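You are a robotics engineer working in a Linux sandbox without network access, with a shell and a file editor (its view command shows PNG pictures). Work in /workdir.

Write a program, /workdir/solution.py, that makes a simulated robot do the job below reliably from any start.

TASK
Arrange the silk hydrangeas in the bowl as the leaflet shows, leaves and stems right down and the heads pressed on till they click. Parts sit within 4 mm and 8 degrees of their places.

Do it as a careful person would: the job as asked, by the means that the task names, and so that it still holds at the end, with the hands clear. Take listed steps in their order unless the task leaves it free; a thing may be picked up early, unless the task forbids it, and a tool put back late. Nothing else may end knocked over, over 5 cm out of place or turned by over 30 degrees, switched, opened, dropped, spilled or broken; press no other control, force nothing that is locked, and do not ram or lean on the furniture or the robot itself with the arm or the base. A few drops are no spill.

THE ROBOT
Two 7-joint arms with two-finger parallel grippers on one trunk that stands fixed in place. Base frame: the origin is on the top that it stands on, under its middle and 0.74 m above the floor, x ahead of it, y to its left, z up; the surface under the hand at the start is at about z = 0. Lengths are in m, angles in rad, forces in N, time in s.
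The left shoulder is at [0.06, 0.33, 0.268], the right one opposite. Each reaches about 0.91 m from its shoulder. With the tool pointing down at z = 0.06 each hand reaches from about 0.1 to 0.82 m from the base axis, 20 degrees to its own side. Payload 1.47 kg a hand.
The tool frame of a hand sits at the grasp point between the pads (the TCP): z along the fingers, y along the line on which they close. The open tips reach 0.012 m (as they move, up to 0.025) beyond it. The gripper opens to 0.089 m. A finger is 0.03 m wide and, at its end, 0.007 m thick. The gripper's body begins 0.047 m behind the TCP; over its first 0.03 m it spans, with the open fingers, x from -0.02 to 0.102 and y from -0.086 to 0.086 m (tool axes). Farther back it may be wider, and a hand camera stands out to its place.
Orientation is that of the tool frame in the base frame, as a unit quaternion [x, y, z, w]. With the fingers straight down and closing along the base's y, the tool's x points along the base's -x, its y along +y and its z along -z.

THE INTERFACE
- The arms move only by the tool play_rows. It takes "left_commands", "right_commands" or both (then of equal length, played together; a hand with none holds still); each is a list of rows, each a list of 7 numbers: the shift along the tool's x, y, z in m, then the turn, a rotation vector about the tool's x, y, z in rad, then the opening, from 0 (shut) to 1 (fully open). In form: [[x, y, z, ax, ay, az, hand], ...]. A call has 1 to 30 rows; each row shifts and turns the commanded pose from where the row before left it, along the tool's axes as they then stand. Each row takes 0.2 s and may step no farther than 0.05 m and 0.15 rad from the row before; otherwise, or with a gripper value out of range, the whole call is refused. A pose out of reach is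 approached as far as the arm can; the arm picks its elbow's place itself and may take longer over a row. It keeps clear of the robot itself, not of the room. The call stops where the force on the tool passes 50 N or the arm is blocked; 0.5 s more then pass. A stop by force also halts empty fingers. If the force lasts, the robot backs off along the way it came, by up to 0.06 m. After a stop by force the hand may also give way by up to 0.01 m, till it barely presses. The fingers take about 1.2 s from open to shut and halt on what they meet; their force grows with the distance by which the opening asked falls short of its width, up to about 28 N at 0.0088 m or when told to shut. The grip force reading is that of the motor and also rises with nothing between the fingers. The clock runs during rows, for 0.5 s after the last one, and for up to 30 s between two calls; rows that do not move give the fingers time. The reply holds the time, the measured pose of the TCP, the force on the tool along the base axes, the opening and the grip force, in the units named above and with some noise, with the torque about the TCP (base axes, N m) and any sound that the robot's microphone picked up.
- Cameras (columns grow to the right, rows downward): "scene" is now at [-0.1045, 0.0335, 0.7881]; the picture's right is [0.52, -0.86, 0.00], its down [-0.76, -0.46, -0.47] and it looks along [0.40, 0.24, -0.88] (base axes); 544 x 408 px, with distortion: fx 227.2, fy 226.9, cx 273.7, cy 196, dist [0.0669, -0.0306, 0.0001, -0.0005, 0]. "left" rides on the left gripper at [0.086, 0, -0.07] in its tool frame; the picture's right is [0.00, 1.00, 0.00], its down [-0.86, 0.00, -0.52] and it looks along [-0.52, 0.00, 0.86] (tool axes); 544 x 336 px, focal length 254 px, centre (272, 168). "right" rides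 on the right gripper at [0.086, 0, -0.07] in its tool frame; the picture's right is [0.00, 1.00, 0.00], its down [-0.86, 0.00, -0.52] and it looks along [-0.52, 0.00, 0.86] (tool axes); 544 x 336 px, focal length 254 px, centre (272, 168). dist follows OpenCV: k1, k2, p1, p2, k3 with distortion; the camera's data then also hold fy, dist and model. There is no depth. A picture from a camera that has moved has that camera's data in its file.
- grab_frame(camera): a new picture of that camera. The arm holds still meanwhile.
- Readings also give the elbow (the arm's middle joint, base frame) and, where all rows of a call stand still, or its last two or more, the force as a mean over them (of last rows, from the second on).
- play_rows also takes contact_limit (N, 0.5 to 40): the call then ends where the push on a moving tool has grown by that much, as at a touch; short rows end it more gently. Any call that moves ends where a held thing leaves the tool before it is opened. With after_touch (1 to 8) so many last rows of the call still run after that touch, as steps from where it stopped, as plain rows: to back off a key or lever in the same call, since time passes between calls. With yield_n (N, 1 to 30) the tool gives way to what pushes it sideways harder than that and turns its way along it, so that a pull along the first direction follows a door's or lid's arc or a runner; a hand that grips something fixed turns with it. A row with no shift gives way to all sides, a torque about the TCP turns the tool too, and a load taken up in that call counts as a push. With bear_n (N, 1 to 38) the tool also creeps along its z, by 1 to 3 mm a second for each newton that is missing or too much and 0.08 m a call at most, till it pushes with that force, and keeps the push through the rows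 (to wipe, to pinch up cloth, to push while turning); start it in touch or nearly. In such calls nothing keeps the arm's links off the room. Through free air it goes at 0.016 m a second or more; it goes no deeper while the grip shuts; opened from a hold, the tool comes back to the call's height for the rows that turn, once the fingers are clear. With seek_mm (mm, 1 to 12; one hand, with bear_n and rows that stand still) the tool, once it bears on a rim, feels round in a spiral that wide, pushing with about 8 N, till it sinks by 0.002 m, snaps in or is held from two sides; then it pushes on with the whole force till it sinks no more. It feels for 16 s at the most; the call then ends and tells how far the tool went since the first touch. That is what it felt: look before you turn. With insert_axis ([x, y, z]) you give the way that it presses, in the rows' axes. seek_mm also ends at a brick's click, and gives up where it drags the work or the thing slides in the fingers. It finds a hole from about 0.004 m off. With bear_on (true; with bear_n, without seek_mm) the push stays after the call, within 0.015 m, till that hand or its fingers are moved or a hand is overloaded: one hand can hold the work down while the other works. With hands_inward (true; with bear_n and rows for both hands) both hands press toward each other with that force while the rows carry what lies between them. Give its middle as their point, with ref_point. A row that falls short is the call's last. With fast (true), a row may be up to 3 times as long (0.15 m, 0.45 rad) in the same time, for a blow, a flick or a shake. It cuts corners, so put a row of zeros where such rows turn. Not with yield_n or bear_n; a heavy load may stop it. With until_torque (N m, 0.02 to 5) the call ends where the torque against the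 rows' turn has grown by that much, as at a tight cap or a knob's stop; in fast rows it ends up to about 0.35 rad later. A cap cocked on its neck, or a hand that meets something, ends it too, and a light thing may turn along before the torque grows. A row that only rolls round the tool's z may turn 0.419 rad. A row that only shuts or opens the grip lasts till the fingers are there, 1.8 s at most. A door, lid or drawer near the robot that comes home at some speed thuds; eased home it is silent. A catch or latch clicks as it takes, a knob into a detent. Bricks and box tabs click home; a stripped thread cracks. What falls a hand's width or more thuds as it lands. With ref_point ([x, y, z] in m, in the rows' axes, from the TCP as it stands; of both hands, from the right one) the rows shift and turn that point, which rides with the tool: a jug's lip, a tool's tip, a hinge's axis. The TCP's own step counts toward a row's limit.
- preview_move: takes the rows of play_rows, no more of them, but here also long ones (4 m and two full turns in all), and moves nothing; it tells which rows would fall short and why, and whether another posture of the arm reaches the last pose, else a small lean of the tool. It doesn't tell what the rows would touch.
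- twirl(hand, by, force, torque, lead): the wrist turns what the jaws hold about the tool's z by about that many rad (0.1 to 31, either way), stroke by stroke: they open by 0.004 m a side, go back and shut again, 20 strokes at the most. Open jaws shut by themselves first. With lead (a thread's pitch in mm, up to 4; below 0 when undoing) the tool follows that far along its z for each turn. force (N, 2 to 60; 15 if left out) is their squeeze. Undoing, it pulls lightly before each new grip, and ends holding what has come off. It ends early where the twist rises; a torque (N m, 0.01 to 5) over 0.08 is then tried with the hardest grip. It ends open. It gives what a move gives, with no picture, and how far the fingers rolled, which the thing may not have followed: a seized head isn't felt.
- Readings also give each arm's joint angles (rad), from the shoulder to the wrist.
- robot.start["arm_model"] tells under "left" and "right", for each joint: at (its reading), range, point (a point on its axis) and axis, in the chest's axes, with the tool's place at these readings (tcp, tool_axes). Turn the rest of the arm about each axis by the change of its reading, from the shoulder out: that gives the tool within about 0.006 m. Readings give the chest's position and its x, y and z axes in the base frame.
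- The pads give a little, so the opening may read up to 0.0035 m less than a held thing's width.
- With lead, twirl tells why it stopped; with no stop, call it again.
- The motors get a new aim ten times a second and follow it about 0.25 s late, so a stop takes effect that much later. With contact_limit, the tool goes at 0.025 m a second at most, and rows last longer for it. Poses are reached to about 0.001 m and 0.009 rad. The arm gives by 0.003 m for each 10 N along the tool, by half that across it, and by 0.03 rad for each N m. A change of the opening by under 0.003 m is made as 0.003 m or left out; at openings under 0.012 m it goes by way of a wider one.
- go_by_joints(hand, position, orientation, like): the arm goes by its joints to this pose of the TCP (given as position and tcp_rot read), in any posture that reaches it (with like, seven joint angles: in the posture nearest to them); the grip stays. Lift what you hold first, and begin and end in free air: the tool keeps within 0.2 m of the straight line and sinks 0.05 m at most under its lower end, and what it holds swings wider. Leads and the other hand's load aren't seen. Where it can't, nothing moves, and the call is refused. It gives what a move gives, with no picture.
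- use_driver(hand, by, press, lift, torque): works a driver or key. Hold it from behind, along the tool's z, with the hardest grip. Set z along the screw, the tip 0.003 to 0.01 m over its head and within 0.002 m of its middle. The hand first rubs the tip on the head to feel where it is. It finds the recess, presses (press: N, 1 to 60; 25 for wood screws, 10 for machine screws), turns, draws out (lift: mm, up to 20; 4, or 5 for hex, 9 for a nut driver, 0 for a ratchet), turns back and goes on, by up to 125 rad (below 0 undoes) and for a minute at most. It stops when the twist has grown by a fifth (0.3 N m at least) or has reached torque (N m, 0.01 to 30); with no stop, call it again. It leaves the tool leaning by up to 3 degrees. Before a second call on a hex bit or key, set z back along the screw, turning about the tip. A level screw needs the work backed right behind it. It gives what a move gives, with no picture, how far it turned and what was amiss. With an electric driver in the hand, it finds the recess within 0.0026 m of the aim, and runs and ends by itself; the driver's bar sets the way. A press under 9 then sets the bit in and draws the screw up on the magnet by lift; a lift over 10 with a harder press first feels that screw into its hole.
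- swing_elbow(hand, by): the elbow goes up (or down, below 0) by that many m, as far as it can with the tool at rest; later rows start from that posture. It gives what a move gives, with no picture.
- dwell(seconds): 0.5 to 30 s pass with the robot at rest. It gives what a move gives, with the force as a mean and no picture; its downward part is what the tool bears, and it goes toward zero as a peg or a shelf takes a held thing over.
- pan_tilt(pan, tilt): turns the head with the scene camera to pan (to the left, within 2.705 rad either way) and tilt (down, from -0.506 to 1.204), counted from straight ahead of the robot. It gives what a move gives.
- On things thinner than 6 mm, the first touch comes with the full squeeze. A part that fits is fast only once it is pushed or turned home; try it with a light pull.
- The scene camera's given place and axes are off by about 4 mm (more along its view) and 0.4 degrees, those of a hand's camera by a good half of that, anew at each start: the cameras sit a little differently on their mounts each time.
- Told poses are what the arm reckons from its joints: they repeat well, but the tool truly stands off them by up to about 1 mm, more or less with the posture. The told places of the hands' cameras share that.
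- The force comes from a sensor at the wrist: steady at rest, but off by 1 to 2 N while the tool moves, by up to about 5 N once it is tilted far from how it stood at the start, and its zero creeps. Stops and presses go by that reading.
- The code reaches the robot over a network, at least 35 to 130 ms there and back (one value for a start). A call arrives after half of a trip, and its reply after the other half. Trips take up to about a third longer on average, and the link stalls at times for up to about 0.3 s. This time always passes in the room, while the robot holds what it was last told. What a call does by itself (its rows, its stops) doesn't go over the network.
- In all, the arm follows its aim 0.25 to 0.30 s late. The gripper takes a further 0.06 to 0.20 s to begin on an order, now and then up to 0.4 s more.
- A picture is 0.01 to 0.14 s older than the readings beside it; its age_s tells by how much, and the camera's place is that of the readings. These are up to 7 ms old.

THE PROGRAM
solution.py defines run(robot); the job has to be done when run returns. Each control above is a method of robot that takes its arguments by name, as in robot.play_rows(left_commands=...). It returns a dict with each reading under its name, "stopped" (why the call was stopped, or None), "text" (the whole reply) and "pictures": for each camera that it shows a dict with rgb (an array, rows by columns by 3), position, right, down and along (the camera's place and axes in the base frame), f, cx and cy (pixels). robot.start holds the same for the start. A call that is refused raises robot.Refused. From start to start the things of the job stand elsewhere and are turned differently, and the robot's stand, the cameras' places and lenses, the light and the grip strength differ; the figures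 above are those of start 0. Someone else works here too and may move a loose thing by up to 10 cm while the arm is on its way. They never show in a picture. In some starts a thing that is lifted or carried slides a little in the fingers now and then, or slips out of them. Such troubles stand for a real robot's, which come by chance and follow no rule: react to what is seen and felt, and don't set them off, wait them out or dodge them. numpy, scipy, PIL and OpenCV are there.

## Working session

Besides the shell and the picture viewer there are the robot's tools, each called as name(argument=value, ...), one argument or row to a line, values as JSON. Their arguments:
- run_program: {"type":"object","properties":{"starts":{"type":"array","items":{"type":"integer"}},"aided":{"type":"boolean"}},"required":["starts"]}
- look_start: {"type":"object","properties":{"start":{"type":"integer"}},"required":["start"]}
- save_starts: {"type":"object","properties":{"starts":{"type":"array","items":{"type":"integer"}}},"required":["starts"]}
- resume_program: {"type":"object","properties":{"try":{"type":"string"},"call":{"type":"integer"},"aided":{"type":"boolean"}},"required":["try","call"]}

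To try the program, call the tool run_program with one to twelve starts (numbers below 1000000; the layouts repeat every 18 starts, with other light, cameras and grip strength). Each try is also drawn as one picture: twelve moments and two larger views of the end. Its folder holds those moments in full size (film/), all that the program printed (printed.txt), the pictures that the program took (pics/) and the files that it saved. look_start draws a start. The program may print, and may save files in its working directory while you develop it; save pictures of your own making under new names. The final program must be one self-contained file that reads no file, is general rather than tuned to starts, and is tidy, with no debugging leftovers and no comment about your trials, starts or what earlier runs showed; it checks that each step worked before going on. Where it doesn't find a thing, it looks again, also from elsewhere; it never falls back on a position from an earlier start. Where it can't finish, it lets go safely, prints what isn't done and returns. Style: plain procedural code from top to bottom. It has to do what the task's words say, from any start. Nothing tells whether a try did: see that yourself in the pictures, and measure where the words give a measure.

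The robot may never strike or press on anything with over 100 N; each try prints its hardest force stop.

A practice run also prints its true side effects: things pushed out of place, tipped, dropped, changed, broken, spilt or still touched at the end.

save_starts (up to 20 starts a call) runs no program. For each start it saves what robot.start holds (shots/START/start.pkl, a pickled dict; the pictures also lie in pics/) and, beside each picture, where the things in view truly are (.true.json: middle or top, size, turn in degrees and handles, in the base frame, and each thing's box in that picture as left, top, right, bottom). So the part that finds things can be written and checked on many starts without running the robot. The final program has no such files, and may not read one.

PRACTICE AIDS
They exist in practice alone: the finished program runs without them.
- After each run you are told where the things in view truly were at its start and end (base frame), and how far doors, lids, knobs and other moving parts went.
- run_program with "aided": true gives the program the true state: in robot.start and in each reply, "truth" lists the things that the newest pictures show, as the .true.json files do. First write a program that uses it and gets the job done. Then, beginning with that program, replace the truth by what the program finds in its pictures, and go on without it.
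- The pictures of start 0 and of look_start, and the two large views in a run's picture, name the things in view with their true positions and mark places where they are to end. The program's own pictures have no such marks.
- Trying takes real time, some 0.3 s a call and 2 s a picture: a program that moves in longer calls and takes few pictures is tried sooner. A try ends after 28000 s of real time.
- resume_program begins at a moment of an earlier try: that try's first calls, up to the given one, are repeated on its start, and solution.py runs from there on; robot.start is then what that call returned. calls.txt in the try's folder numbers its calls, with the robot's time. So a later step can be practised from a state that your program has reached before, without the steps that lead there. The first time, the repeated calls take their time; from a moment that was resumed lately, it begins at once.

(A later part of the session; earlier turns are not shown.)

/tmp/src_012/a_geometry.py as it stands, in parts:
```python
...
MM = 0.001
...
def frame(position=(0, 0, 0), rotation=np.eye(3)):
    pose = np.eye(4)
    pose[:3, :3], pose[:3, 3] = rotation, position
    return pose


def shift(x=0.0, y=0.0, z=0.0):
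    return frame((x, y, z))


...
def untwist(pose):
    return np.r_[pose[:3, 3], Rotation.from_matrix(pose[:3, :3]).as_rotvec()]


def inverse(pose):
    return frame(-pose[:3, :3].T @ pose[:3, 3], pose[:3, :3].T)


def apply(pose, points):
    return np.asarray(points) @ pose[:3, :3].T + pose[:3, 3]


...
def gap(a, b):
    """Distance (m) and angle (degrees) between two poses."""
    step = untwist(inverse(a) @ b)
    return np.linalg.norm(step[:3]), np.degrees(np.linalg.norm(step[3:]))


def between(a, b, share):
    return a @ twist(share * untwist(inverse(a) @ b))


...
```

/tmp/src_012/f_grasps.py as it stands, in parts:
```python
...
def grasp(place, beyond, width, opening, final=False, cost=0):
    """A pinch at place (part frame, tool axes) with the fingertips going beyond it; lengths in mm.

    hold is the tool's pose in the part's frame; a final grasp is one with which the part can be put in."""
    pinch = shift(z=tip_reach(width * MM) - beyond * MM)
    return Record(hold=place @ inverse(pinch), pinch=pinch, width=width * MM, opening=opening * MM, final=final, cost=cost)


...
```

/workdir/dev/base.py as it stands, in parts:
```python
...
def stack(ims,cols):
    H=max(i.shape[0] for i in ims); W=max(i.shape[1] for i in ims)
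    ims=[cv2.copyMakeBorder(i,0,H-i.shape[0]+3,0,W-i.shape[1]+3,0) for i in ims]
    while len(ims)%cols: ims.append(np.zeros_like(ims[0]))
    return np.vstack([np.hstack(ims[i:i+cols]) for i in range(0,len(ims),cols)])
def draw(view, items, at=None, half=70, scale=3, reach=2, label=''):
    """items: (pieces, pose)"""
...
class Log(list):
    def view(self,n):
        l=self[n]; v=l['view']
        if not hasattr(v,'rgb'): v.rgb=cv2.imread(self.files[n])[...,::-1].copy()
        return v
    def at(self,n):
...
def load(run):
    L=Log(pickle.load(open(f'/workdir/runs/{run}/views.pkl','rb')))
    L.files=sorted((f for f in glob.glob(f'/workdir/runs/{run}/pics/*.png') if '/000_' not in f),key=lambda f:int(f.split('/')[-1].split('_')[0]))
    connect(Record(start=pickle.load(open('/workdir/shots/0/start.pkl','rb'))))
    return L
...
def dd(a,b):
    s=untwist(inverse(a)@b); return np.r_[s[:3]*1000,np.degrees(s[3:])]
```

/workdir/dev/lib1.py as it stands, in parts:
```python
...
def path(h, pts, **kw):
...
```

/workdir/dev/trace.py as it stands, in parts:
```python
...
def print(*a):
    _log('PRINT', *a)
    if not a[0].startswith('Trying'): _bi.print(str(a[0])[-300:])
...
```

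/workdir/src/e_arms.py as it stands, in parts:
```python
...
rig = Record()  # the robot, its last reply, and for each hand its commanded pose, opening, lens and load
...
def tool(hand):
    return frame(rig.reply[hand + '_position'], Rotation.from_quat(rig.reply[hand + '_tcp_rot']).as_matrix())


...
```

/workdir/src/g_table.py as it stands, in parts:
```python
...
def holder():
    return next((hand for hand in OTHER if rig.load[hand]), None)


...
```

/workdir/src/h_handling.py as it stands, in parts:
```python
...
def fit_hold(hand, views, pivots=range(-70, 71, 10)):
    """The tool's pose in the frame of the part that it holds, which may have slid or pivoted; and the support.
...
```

```bash
cd /workdir; sed -n '/ 49[0-9]\.[0-9] /,/ 54[0-9]\.[0-9] /p' runs/013_start6/out.txt | cut -c1-200; echo; sed -n '/ 41[0-9]\.[0-9] /,/ 56[0-9]\.[0-9] /p' runs/013_start10/out.txt | cut -c1-250 | grep -v found
```

```text
 496.1    refit pick_up v129 1 0.70 [ 0.2  0.1 -0.5 -0.  -0.  -0. ] no truth
 496.1    refit pick_up v129 5 0.84 [ 0.1  0.1 -0.2 -0.   0.  -0. ] no truth
 501.0    close left True 52.0 27.1 [ 0.9 -2.4  0.3]
 508.0    hold inspect v131 2 0.46 [  1.8 -16.9   4.8 -43.   -6.3  -0.2] no truth
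 508.0 HANDOVER left
 511.0   REFUSED go_by_joints it found no way there; nothing moved
 511.0   swing left False [ 134.8  146.6 -236.1    1.8  -97.4 -148.4] []
 511.0   REFUSED go_by_joints it found no way there; nothing moved
 511.0   swing left False [ 134.8  146.6 -236.1    1.8  -97.4 -148.4] []
 511.0   REFUSED go_by_joints it found no way there; nothing moved
 511.0   swing left False [ 134.8  146.6 -236.1    1.8  -97.4 -148.4] []
 520.1    hold hand_over v133 2 0.63 [-0.5 19.3  5.9 45.2  3.2  0.1] no truth
 520.1 PRINT Trying again: the white head shifted in the left hand.
 530.4    hold inspect v136 3 0.69 [-0.5 -0.2  6.  -0.9  2.2  0.3] no truth
 530.4   put_in [-60.0, 0.0, 30.0] yaw 179
 534.5    sink 7 high 3.4 False [1.8 0.2] [-0.1  1.2  1.6] True
 536.3   play sink left False {'step': 0.004, 'contact_limit': 22} [  1.9   0.1 -14.3   0.2   0.5   0. ] [1.4 1.8 1.4] ['heard: snap']
 536.3    sink 22 high 1.5 True [2.1 0.2] [1.4 1.8 1.4] True
 538.6    seat white head True v138 0.49 [ 0.2 -1.   1.   0.   0.   0. ] no truth
 538.6 PICK white head ('left', 12, 0, [241.0, 664.0, 47.0], 'tilt 0')
 541.2   play travel left False {} [-1.8  0.2  2.8 -0.5 -0.3 -0.1] [-0.3  0.1 -1. ] []

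 412.0 PICK white head ('left', 12, 0, [241.0, 664.0, 48.0], 'tilt 0')
 420.1    refit pick_up v111 1 0.73 [-0.6 -0.3 -0.9  0.  -0.  -0. ] ERR [-1.2  1.  -2.2] tilt 0.0/0
 420.1    refit pick_up v111 5 0.75 [-0.1 -0.1 -0.   0.   0.  -0. ] ERR [-0.6  1.2 -1.4] tilt 0.0/0
 425.3    close left True 52.5 27.4 [-0.2 -0.4  0.7]
 432.1    hold inspect v113 2 0.62 [  1.  -17.    4.6 -43.2  -6.   -0.3] ERR [-2.8  0.9 -4.5] tilt 43.5/1
 432.1 HANDOVER left
 435.0   swing left False [ 133.8  147.5 -236.     1.9  -97.7 -148.5] []
 435.0   swing left False [ 133.8  147.5 -236.     1.9  -97.7 -148.5] []
 435.0   swing left False [ 133.8  147.5 -236.     1.9  -97.7 -148.5] []
 442.8    hold hand_over v115 2 0.67 [-0.1 22.7  7.2 54.   4.4 -0.1] ERR [-0.6 -8.9 -4.3] tilt 77.4/66
 442.8 PRINT Trying again: the white head shifted in the left hand.
 453.4    hold inspect v118 3 0.69 [  4.6 -11.2  11.3 -30.6 -11.6   0.1] ERR [ 0.   0.2 -2.2] tilt 32.8/12
 453.4   put_in [-60.0, 0.0, 30.0] yaw -177
 458.4    sink 7 high 1.0 False [ 0.9 -0.4] [0.1 0.  3.3] True
 459.8    sink 22 high 0.7 False [ 1.5 -0.7] [-0.5  0.4  4.7] True
 461.6    sink 32 high -1.2 False [ 2.7 -1.2] [-1.5  1.6  4.2] True
 467.7    sink 32 high 0.8 False [ 3.8 -1.3] [-1.4  2.4  4.3] True
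 473.4 PRINT Trying again: the white head slipped out of the left hand.
 473.4 survey [239.8 284.4 177.6] view 119 cpu 24
 487.5   swing left False [-77.7 -77.5   1.3  -1.3  -0.3 -90. ] []
 488.4   swing left False [-76.7 -77.2   1.6  -1.4  -0.2 -90.2] []
 489.5   swing left False [-76.7 -77.4   1.5  -1.4  -0.2 -90.2] []
 492.7   swing left False [-222.8  -32.9 -112.4   -1.5    0.1  -90.1] []
 492.7 PICK white head ('left', 12, 0, [321.0, 664.0, 48.0], 'tilt 0')
 498.0    refit pick_up v122 1 0.77 [-0.4 -0.2 -0.8  0.  -0.  -0. ] no truth
 498.0    refit pick_up v122 5 0.81 [-0.1 -0.1 -0.2 -0.   0.  -0. ] no truth
 503.1    close left True 52.0 27.6 [0.  0.  0.2]
 513.2    hold inspect v125 3 0.69 [  7.5 -10.9   3.5 -26.1 -16.    0. ] no truth
 513.2 HANDOVER left
 522.5    hold hand_over v127 2 0.69 [-6.4 12.8  3.  29.5 10.7  0.3] ERR [ 0.7 -2.1 -1.3] tilt 61.5/57
 522.5 PRINT Trying again: the white head shifted in the left hand.
 532.9    hold inspect v130 3 0.69 [ -0.6 -11.9   4.  -28.5   3.1  -1.4] no truth
 532.9   put_in [-60.0, 0.0, 30.0] yaw -179
 537.7    sink 7 high 4.3 False [ 0.4 -0. ] [0.1 1.7 0.5] True
 539.3    sink 22 high 1.2 False [ 1.7 -1.1] [1.  1.2 3.7] True
 541.1    sink 32 high 0.3 False [ 4.1 -2.5] [0.9 2.6 3.9] True
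 548.3 PRINT Trying again: the white head slipped out of the left hand.
 561.6 foam 0.6499471664428711 [160. 524.  76.]
```

```bash
cd /workdir; cat > dev/u7.py <<'E'
exec(open('/workdir/dev/base.py').read())
ims=[]
for a in sys.argv[1:]:
    run,ns=a.split(':'); L=load(run); ns=[int(x) for x in ns.split(',')]
    v=L.at(ns[-1]); h=holder(); p=rig.load[h]; views=[L.view(n) for n in ns]
    hold,s=fit_hold(h,views); seen=rig.lens[h].offset@tool(h)@inverse(hold)
    print(a,s,dd(inverse(p.grasp.hold),inverse(hold)))
    for w,n in zip(views,ns):
        k=L[n]['hand']==h
        ims.append(draw(w,[(p.shape.pieces,seen)],apply(seen,p.shape.middle),half=90 if k else 45,scale=2 if k else 4,label=str(n)))
cv2.imwrite('/workdir/dev/v.png',stack(ims,5))
E
python3 dev/u7.py 013_start6:130,131 013_start10:112,113 013_start10:116,117,118 013_start10:123,124,125
```

```text
013_start6:130,131 0.5384615384615384 [ 1.   0.1  0.9 -0.   0.2 -0. ]
013_start10:112,113 0.5769230769230769 [  0.9 -14.8   3.1 -36.8  -6.5  -0.4]
013_start10:116,117,118 0.6923076923076923 [  5.9  -8.6   2.8 -19.8 -14.2  -0.2]
013_start10:123,124,125 0.6923076923076923 [ 0.7 -0.4  0.7 -0.8  0.1 -0.1]
```

View /workdir/dev/v.png

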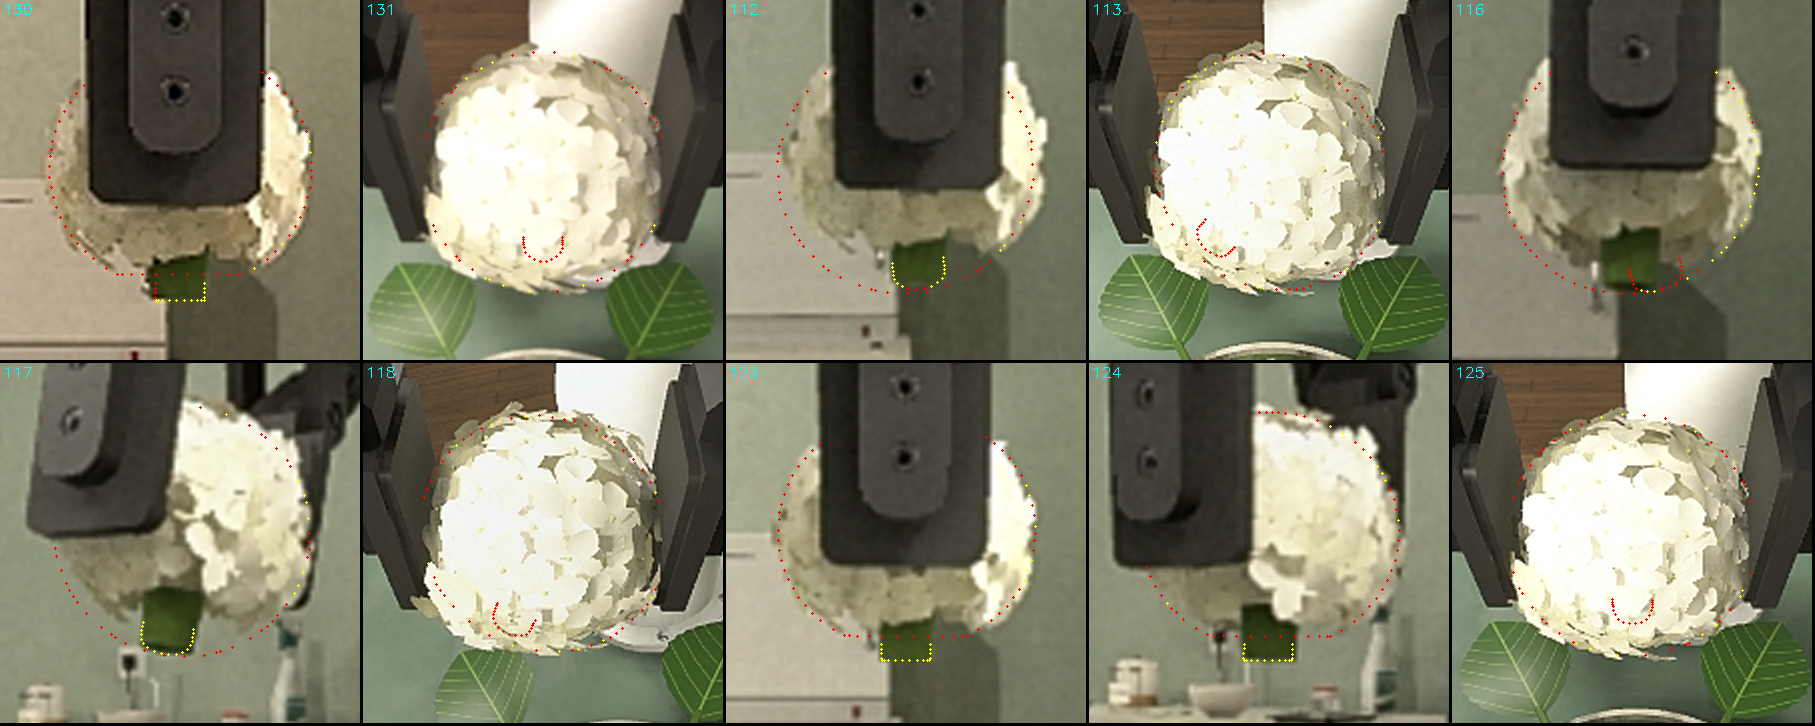

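```bash
cd /workdir; awk '$2>58 && $2<68' runs/013_start15/calls.txt; cp solution.py /tmp/sol_013.py; cat src/a_geometry.py > solution.py; cat >> solution.py <<'E'
np.set_printoptions(precision=1, suppress=True)
def run(robot):
    S=Record(r=robot.start); out=open('out.txt','w',buffering=1)
    def tool(): return frame(S.r['left_position'], Rotation.from_quat(S.r['left_tcp_rot']).as_matrix())
    S.aim=tool()
    def go(p,step=0.02,**k):
        n=max(1,int(np.ceil(gap(S.aim,p)[0]/step))); path=[between(S.aim,p,i/n) for i in range(n+1)]
        S.r=robot.play_rows(left_commands=[untwist(inverse(a)@b).tolist()+[0] for a,b in zip(path,path[1:])],**k)
        S.aim=tool() if S.r['stopped'] or 'yield_n' in k else p
    hover=tool(); seat=shift(z=-0.027)@hover
    def state(): return '%s F%s'%(untwist(inverse(seat)@tool())[:3]*1000*(1,1,-1), hover[:3,:3].T@S.r['left_force'])
    def truth():
        t=[t for t in robot.grab_frame(camera='right').get('truth',[]) if 'hydrangea leaf' in t['name'] and t['centre'][2]>0.06]
        return t and (t[0]['centre'],t[0]['tilt'],t[0]['yaw'])
    for method in ('iter','firm','yield'):
        for off in ((0,0),(0.7,0),(-0.7,0),(0,0.7),(0,-0.7),(1.5,0),(-1.5,0),(0,1.5),(0,-1.5)):
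            h=hover@shift(off[0]*MM,off[1]*MM); go(h); go(shift(z=-0.004)@h)
            line=f'{method} {off} '
            for k in range(4):
                deep=S.aim.copy(); deep[2,3]=seat[2,3]-0.007
                if method=='iter': go(deep,0.004,contact_limit=7)
                elif method=='firm': go(deep,0.004,contact_limit=(7,14,14,14)[k])
                else: go(deep,0.004,contact_limit=9,yield_n=1.5)
                line+=' | '+state()
                if tool()[2,3]-seat[2,3]<0.0025: break
            up=S.aim.copy(); up[2,3]=hover[2,3]; go(up,0.008)
            S.aim=S.aim
            out.write(line+'\n')
        go(hover); out.write(str(truth())+'\n')
E
```

```text
33 60.2 s go_by_joints
34 61.0 s play_rows
35 61.1 s grab_frame
36 61.2 s grab_frame
37 63.2 s play_rows
38 63.3 s grab_frame
39 63.4 s grab_frame
40 64.2 s play_rows
41 65.8 s play_rows
42 67.1 s play_rows
```

resume_program(
  try="013_start15",
  call=40,
  aided=true,
)

```text
start 15: the program ran to its end; ended at 249 s after 165 calls; force stops 0; side effects: hy leaf3 is still touched; picture: runs/014_start15/film.png
truly, at the start (base frame, m): hydrangea leaf middle [0.488, 0.037, 0.016], turned 146.0 degrees; hydrangea leaf middle [0.373, -0.032, 0.038], turned -180.0 degrees; hydrangea leaf middle [0.373, -0.096, 0.038], turned -180.0 degrees; hydrangea leaf middle [0.261, 0.032, 0.038], turned -180.0 degrees; hydrangea leaf middle [0.261, -0.032, 0.038], turned -180.0 degrees; hydrangea leaf middle [0.261, -0.096, 0.038], turned -180.0 degrees; long stem middle [0.402, 0.098, 0.07], turned -90.0 degrees; short stem middle [0.312, 0.098, 0.052], turned -90.0 degrees; short stem middle [0.342, 0.098, 0.052], turned -90.0 degrees; short stem middle [0.372, 0.098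, 0.052], turned -90.0 degrees; pink hydrangea head middle [0.322, 0.583, 0.049], turned -90.0 degrees; blue hydrangea head middle [0.402, 0.583, 0.049], turned -90.0 degrees; white hydrangea head middle [0.322, 0.663, 0.049], turned -90.0 degrees; white hydrangea head middle [0.322, 0.503, 0.049], turned -90.0 degrees; purple face cloth middle [0.606, -0.021, 0.027], its own corners [[0.63, 0.092, 0.003], [0.665, -0.027, 0.005], [0.569, -0.134, 0.003], [0.666, 0.002, 0.039]], 22% lying open; flower bowl middle [0.297, 0.288, 0.046], turned -90.0 degrees
truly, at the end (base frame, m): hydrangea leaf middle [0.488, 0.037, 0.016], turned 146.0 degrees; hydrangea leaf middle [0.373, -0.096, 0.038], turned -180.0 degrees; hydrangea leaf middle [0.198, 0.346, 0.129], turned 150.0 degrees; hydrangea leaf middle [0.261, -0.032, 0.038], turned -180.0 degrees; hydrangea leaf middle [0.261, -0.096, 0.038], turned -180.0 degrees; long stem middle [0.402, 0.098, 0.07], turned -90.0 degrees; short stem middle [0.312, 0.098, 0.052], turned -90.0 degrees; short stem middle [0.342, 0.098, 0.052], turned -90.0 degrees; short stem middle [0.372, 0.098, 0.052], turned -90.0 degrees; pink hydrangea head middle [0.322, 0.583, 0.049], turned -90.0 degrees; white hydrangea head middle [0.242, 0.663, 0.049], turned -90.0 degrees; blue hydrangea head middle [0.402, 0.583, 0.049], turned -90.0 degrees; white hydrangea head middle [0.322, 0.663, 0.049], turned -90.0 degrees; blue hydrangea head middle [0.242, 0.503, 0.049], turned -90.0 degrees; white hydrangea head middle [0.322, 0.503, 0.049], turned -90.0 degrees; blue hydrangea head middle [0.242, 0.583, 0.049], turned -90.0 degrees
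```

```bash
cd /workdir; cat runs/014_start15/out.txt | sed 's/  */ /g' | cut -c1-220
```

```text
iter (0, 0) | [-0.6 0. -0.4] F[-1.6 1.3 -1.3]
iter (0.7, 0) | [-2.3 -0.5 18.6] F[-0.9 -0.4 -0.9] | [-2.1 -0.6 18.6] F[-1.2 0.1 -1.3] | [-2.1 -0.8 18.4] F[-1. 0.1 -0.7] | [-2. -0.9 18.4] F[-1.7 0.1 -1.3]
iter (-0.7, 0) | [-0.4 0.5 -0.4] F[-0.7 0.2 -1. ]
iter (0, 0.7) | [-0.4 0.4 -0.3] F[-1.5 -0.2 -1.4]
iter (0, -0.7) | [-2.2 -0.3 18.3] F[-1.4 0. -1.2] | [-2.2 -0.4 18. ] F[-1.1 -0.2 -0.6] | [-2.4 -0.5 17.1] F[-1.5 0.1 -0.6] | [-2.4 -0.4 16.9] F[-1.5 0.4 -1.1]
iter (1.5, 0) | [-1.6 -0.3 17.5] F[-1.3 -0.1 -0.1] | [-1.6 -0.2 16.1] F[-0.5 -0.1 0.2] | [ 0.3 -0. 2.4] F[-0.3 0.4 2.6]
iter (-1.5, 0) | [-3.4 -0.3 16.5] F[-0. 0. 0.2] | [-0.1 -0.3 -0.4] F[-1.3 0. -1.2]
iter (0, 1.5) | [-0. 0.4 -0.4] F[-1.5 -0.5 -1.4]
iter (0, -1.5) | [-2.5 0.4 15.6] F[-0.8 0.1 -0.1] | [-0.3 -0.3 -0. ] F[-1.3 1.4 3.1]
([0.197, 0.347, 0.108], 3, 150.0)
firm (0, 0) | [-0.4 -0.6 0.7] F[-0.8 0. 2. ]
firm (0.7, 0) | [ 0.2 -0.2 1.4] F[-2.2 -1.6 2.6]
firm (-0.7, 0) | [-0.5 -0.2 -0.4] F[-2.7 -0.3 -1. ]
firm (0, 0.7) | [-2.2 0.6 16.2] F[-1.6 -1.2 0.1] | [ 0.2 -0.2 -0.6] F[-4.9 -1.7 -1.9]
firm (0, -0.7) | [-2.2 -0.1 15.3] F[-1.4 -0.4 0.5] | [-0. -0.2 -0.4] F[-4.5 0.3 -1.3]
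firm (1.5, 0) | [ 0.2 -0.5 19.2] F[-1. -0.3 -0.8] | [ 0.1 -0.3 18.9] F[-0.9 -0.2 -0.3] | [1.2 0.2 6.8] F[-2.2 -2.2 2.5] | [1. 0. 6.3] F[-2.6 -0.5 0.4]
firm (-1.5, 0) | [-3.6 0.3 18.1] F[-0.8 0.1 -1.2] | [-2.6 -0.2 17.9] F[-0.4 -0.6 -0.6] | [-3.1 -0.1 17.2] F[-0.9 0.2 -1.6] | [-2.1 -0.1 16.2] F[ 0.3 0. -0.4]
firm (0, 1.5) | [-2.8 1.6 16.2] F[ 1.9 -0.1 -1.8] | [-2.4 1.5 16.2] F[ 1.7 -0.2 -1.4] | [-1.6 1.6 16. ] F[ 3.6 -0.8 -0.2] | [-1.8 1.6 15.7] F[ 2.4 0.3 -1.8]
firm (0, -1.5) | [-5.6 -1.6 17.1] F[-0.9 0.1 -1.2] | [-4.7 -1.1 16.8] F[-0.5 -0.1 -1. ] | [-4.5 -1.9 16.5] F[-0.7 0.1 -1.7] | [-4.5 -1.5 16.4] F[-0.6 -0.5 -1. ]
([0.198, 0.345, 0.129], 30, 150.0)
yield (0, 0) | [-3.3 0.5 16.8] F[-1.4 0.4 -2.1] | [-3. 0.3 16.7] F[-1. 0.1 -1.1] | [-2.6 0.1 17. ] F[-1.2 0.2 -1.6] | [-2.3 0. 17.1] F[-1.4 0.6 -2.1]
yield (0.7, 0) | [-0.6 -0.4 16.5] F[ 0.4 0.1 -0.7] | [-0. -0.3 14.2] F[-1.3 0.4 -1.8] | [ 0.2 -0.5 14.2] F[-1.3 0.2 -1.4] | [ 0.7 -0.8 14.4] F[-1.4 0.2 -1.1]
yield (-0.7, 0) | [-3.4 0.5 16.6] F[-1.6 0.6 -1.2] | [-3.1 0.3 16.6] F[-1.4 0.1 -0.9] | [-2.7 -0. 16.7] F[-1.4 0.2 -1.2] | [-2.4 -0.2 16.5] F[-1.3 -0.1 -1. ]
yield (0, 0.7) | [-3.1 1.1 16.8] F[-1.5 0.1 -1.2] | [-2.7 1. 16.9] F[-1.3 0.2 -1.3] | [-2.4 0.6 16.7] F[-1. 0.2 -1.4] | [-2.2 0.5 16.7] F[-1.2 0.1 -1.1]
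yield (0, -0.7) | [-3. -0.2 16.8] F[-1.5 0.2 -1.2] | [-2.6 -0.4 16.9] F[-1.3 0.2 -1.2] | [-2.3 -0.5 16.7] F[-1.6 0.2 -1.9] | [-2. -0.7 16.6] F[-1.6 0.2 -2.2]
yield (1.5, 0) | [-0.3 0.5 14.2] F[-0.6 0.2 -1.4] | [ 0.1 0.4 14. ] F[-1. -0. -1.5] | [ 0.5 0.4 14.2] F[-1.6 0.1 -1.5] | [ 1. 0.3 14.2] F[-1.4 0. -1.1]
yield (-1.5, 0) | [-4.2 0.1 16.8] F[-1.4 0.2 -1.5] | [-4. 0. 16.8] F[-2. 0.3 -2. ] | [-3.8 -0.1 16.8] F[-1.8 0.2 -1.5] | [-3.3 -0.3 16.6] F[-1.1 0.4 -1.2]
yield (0, 1.5) | [-2.8 1.4 16.7] F[-1.8 0.4 -1.9] | [-2.5 1.3 16.7] F[-1.4 0.4 -1.9] | [-2.1 1.1 16.8] F[-1.1 0.2 -1.3] | [-1.8 0.9 16.6] F[-1.3 0.3 -1.1]
yield (0, -1.5) | [-2.8 -1. 16.7] F[-1.2 0.4 -1.3] | [-2.5 -1.2 16.6] F[-1.3 0.3 -1.5] | [-2.2 -1.4 16.6] F[-1.2 0.3 -1.2] | [-1.9 -1.5 16.5] F[-1. 0.2 -0.8]
([0.198, 0.346, 0.129], 30, 150.0)
```

```bash
cd /workdir; wc -l src/*; cat dev/build.sh; cat src/a_geometry.py src/b_shapes.py
```

```text
   79 src/a_geometry.py
  120 src/b_shapes.py
  193 src/c_vision.py
  139 src/d_search.py
  198 src/e_arms.py
   84 src/f_grasps.py
  158 src/g_table.py
  270 src/h_handling.py
   74 src/i_job.py
 1315 total
#!/bin/bash
cd /workdir; cat src/[a-z]_*.py > solution.py; for f in "$@"; do cat dev/$f.py >> solution.py; done; python3 -m py_compile solution.py && python3 -m pyflakes solution.py 2>/dev/null; wc -l solution.py
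from contextlib import suppress
from itertools import product
from types import SimpleNamespace as Record

import cv2
import numpy as np
from scipy.optimize import least_squares
from scipy.spatial import cKDTree
from scipy.spatial.transform import Rotation

MM = 0.001
cv2.setNumThreads(1)


# ---------------------------------------------------------------- poses (4 x 4 matrices)

def frame(position=(0, 0, 0), rotation=np.eye(3)):
    pose = np.eye(4)
    pose[:3, :3], pose[:3, 3] = rotation, position
    return pose


def shift(x=0.0, y=0.0, z=0.0):
    return frame((x, y, z))


def turn(axis, degrees):
    return frame(rotation=Rotation.from_euler(axis, degrees, degrees=True).as_matrix())


def twist(step):
    return frame(step[:3], cv2.Rodrigues(np.array(step[3:], float))[0])


def untwist(pose):
    return np.r_[pose[:3, 3], Rotation.from_matrix(pose[:3, :3]).as_rotvec()]


def inverse(pose):
    return frame(-pose[:3, :3].T @ pose[:3, 3], pose[:3, :3].T)


def apply(pose, points):
    return np.asarray(points) @ pose[:3, :3].T + pose[:3, 3]


def unit(vectors):
    return vectors / (np.linalg.norm(vectors, axis=-1, keepdims=True) + 1e-12)


def angle_between(a, b):
    return np.degrees(np.arccos(np.clip(unit(np.asarray(a, float)) @ unit(np.asarray(b, float)), -1, 1)))


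def gap(a, b):
    """Distance (m) and angle (degrees) between two poses."""
    step = untwist(inverse(a) @ b)
    return np.linalg.norm(step[:3]), np.degrees(np.linalg.norm(step[3:]))


def between(a, b, share):
    return a @ twist(share * untwist(inverse(a) @ b))


def lean(pose, way=(0, 0, 1)):
    """Degrees between the pose's z axis and that way."""
    return angle_between(pose[:3, 2], way)


def heading(vector):
    return np.degrees(np.arctan2(vector[1], vector[0]))


def circle(count, radius=1.0):
    angles = np.arange(count) * 2 * np.pi / count
    return radius * np.c_[np.cos(angles), np.sin(angles)]


DOWN = turn('y', 180)


# ---------------------------------------------------------------- shapes
# A part's frame has its origin at the end that goes in first and z up along its stalk; a leaf's blade points along x.
# The bowl's origin is the middle of the foam's top. A shape's pieces are (colour, edge samples) pairs, its core is
# a set of points inside it and its halo one of points just outside it.

def skin(rings):
    """Edge samples of a surface lofted through rings of points: each a point and the normals either side."""
    ahead = np.roll(rings, -1, axis=1)
    normals = unit(np.cross(ahead[1:] - rings[:-1], rings[1:] - ahead[:-1]))
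    lengthwise = np.stack([(rings[1:] + rings[:-1]) / 2, normals, np.roll(normals, 1, axis=1)], 2)
    crosswise = np.stack([(rings + ahead)[1:-1] / 2, normals[1:], normals[:-1]], 2)
    return np.concatenate([lengthwise.reshape(-1, 3, 3), crosswise.reshape(-1, 3, 3)])


def lathe(profile, section):
    """Skin of a solid whose section is scaled along a profile of (scale, height in mm) pairs."""
    profile = np.array(profile, float)
    steps = [np.linspace(a, b, int(abs(b[1] - a[1]) / 3) + 1, endpoint=False) for a, b in zip(profile, profile[1:])]
    return skin(np.array([np.c_[scale * section, np.full(len(section), z)]
                          for scale, z in np.vstack(steps + [profile[-1]])]) * MM)


def rectangle(half_x, half_y):
    side = np.array([(1, -1), (1, -0.5), (1, 0), (1, 0.5), (1, 1), (0, 1)])
    return np.vstack([side, -side]) * (half_x, half_y)


def moved(pose, edges):
    return np.concatenate([apply(pose, edges[:, :1]), edges[:, 1:] @ pose[:3, :3].T], 1)


def ring(count, radius, z):
    return np.c_[circle(count, radius), np.full(count, z)] * MM


def blade_points(along, across):
    """Points of the blade; along runs 0..1 from base to tip, across -1..1 from edge to edge."""
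    half_width = 27.3 * np.sin(np.pi * along ** 0.78) ** 0.93
    height = 40.5 + 8 * along - 22.4 * along ** 2 + 0.12 * abs(across) * half_width
    return np.stack(np.broadcast_arrays(13.6 + 77.7 * along, across * half_width, height), -1) * MM


def leaf_shape():
    rings = blade_points(np.linspace(0, 0.999, 27)[:, None], np.array([-1.0, 0, 1, 0]))
    rings[:, :, 2] += np.array([0, -0.2, 0, 0.2]) * MM
    peg = lathe([(0, 0), (1, 0), (1, 41.5), (0, 41.5)], rectangle(1.6, 5.15))
    stalk = moved(shift(z=40.3 * MM) @ turn('y', 90), lathe([(1, 3), (1, 14)], rectangle(1.15, 1.8)))
    blade = blade_points(np.linspace(0.1, 0.9, 7)[:, None], np.array([-0.8, 0, 0.8])).reshape(-1, 3)
    core = np.array([(0, 0, z) for z in range(4, 44, 4)] + [(6, 0, 40), (12, 0, 40)]) * MM
    halo = np.array([(-8, 0, 36), (0, 0, 50), (6, 11, 41), (6, -11, 41), (46, 35, 43), (46, -35, 43), (100, 0, 22)]) * MM
    return Record(name='leaf', kind='leaf', pieces=[('green', np.vstack([skin(rings), peg, stalk]))],
                  core=np.vstack([blade, core]), halo=halo, middle=np.array([40, 0, 36]) * MM)


def stem_shape(name, length):
    profile = [(0, 0), (2.5, 0), (3.4, 2), (3.4, length - 15), (6, length - 15), (6, length - 12),
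               (2.6, length - 12), (2.6, length - 1), (0, length)]
    core = np.vstack([ring(1, 0, z) for z in range(length - 3, 2, -4)] + [ring(4, 4.5, length - 13.5)])
    halo = np.vstack([ring(1, 0, length + 6), ring(1, 0, length + 12), ring(1, 0, -8), ring(4, 10, length - 30)])
    return Record(name=name, kind='stem', pieces=[('green', lathe(profile, circle(10)))],
                  core=core, halo=halo, middle=np.array([0, 0, length - 25]) * MM, length=length * MM)


def head_shape(colour):
    latitudes = np.radians(np.arange(-60, 91, 10))
    ball = lathe([(0, 5.5)] + list(zip(27.8 * np.cos(latitudes), 26.7 + 24.5 * np.sin(latitudes))), circle(24))
    socket = lathe([(0, 0)] + [(5.3, z) for z in range(5)], circle(20))
    core = np.vstack([ring(8, 22, 25), ring(6, 14, 41), ring(6, 14, 11), ring(1, 0, 25)])
    halo = np.vstack([ring(8, 33, 25), ring(6, 27, 46), ring(1, 0, 65)])
    return Record(name=colour + ' head', kind='head', pieces=[(colour, ball), ('green', socket)],
                  core=core, halo=halo, middle=np.array([0, 0, 25]) * MM)


def hole_edges(place, section):
    return moved(place, lathe([(0, -0.05), (1, 0), (0, 0.05)], section)) * np.array([1, -1, -1])[:, None]


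def finger_edges(opening):
    """The straight edges of both pads, in the tool's axes."""
    tip = tip_reach(opening) / MM
    pad = lathe([(0, tip - 26), (1, tip - 26), (1, tip), (0, tip)], rectangle(15, 3.5))
    x, z = pad[:, 0, 0] / MM, pad[:, 0, 2] / MM - tip
    pad = pad[(z > np.where(x < 14, -22, -12)) & (np.hypot(abs(x) - 15, z) > 3)]
    return np.vstack([moved(shift(y=side * (opening / 2 + 3.5 * MM)), pad) for side in (-1, 1)])


def tip_reach(opening):
    """How far the fingertips reach beyond the TCP."""
    return np.interp(opening / MM, (0, 11, 27, 53, 89), (24, 24.8, 24.9, 22, 12)) * MM


def hand_boxes(opening):
    """Boxes (low and high corner, tool axes) that cover a hand; the first eight are its fingers."""
    inner, tip = opening / 2 / MM, tip_reach(opening) / MM
    finger = np.array([[(-15, inner, tip - 37), (15, inner + 7, tip)],
                       [(-13, inner, tip - 42), (13, inner + 13, tip - 9)],
                       [(-14, inner + 4, -47), (14, inner + 26, tip - 40)],
                       [(-8, inner + 13, -85), (8, min(inner + 51, 86), tip - 53)]])
    rest = [[(-28, -52, -150), (32, 52, -47)], [(-56, -17, -120), (40, 17, -80)], [(72, -15, -97), (110, 15, -63)],
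            [(35, -6, -125), (80, 6, -85)], [(-45, -45, -270), (45, 45, -120)]]
    return np.concatenate([finger, np.sort(finger * (1, -1, 1), 1), rest]) * MM


def corners(box):
    return np.array(np.meshgrid(*box.T)).reshape(3, -1).T


LEAF = leaf_shape()
LONG_STEM, SHORT_STEM = stem_shape('long stem', 105), stem_shape('short stem', 69)
WHITE_HEAD, BLUE_HEAD, PINK_HEAD = head_shape('white'), head_shape('blue'), head_shape('pink')

FULL_OPENING = 88.8 * MM
FOAM_RADIUS = 82 * MM
SLOTS = [turn('z', angle) @ shift(x=71.7 * MM) for angle in range(30, 360, 60)]
HOLES = [np.eye(4)] + [turn('z', angle) @ shift(x=60 * MM) for angle in range(0, 360, 60)]
FOAM_EDGES = lathe([(0, -0.05), (1, 0), (0, 0.05)], circle(72, FOAM_RADIUS / MM))
HOLE_EDGES = np.vstack([hole_edges(place, rectangle(3.8, 7.3)) for place in SLOTS]
                       + [hole_edges(place, circle(10, 5)) for place in HOLES])
```

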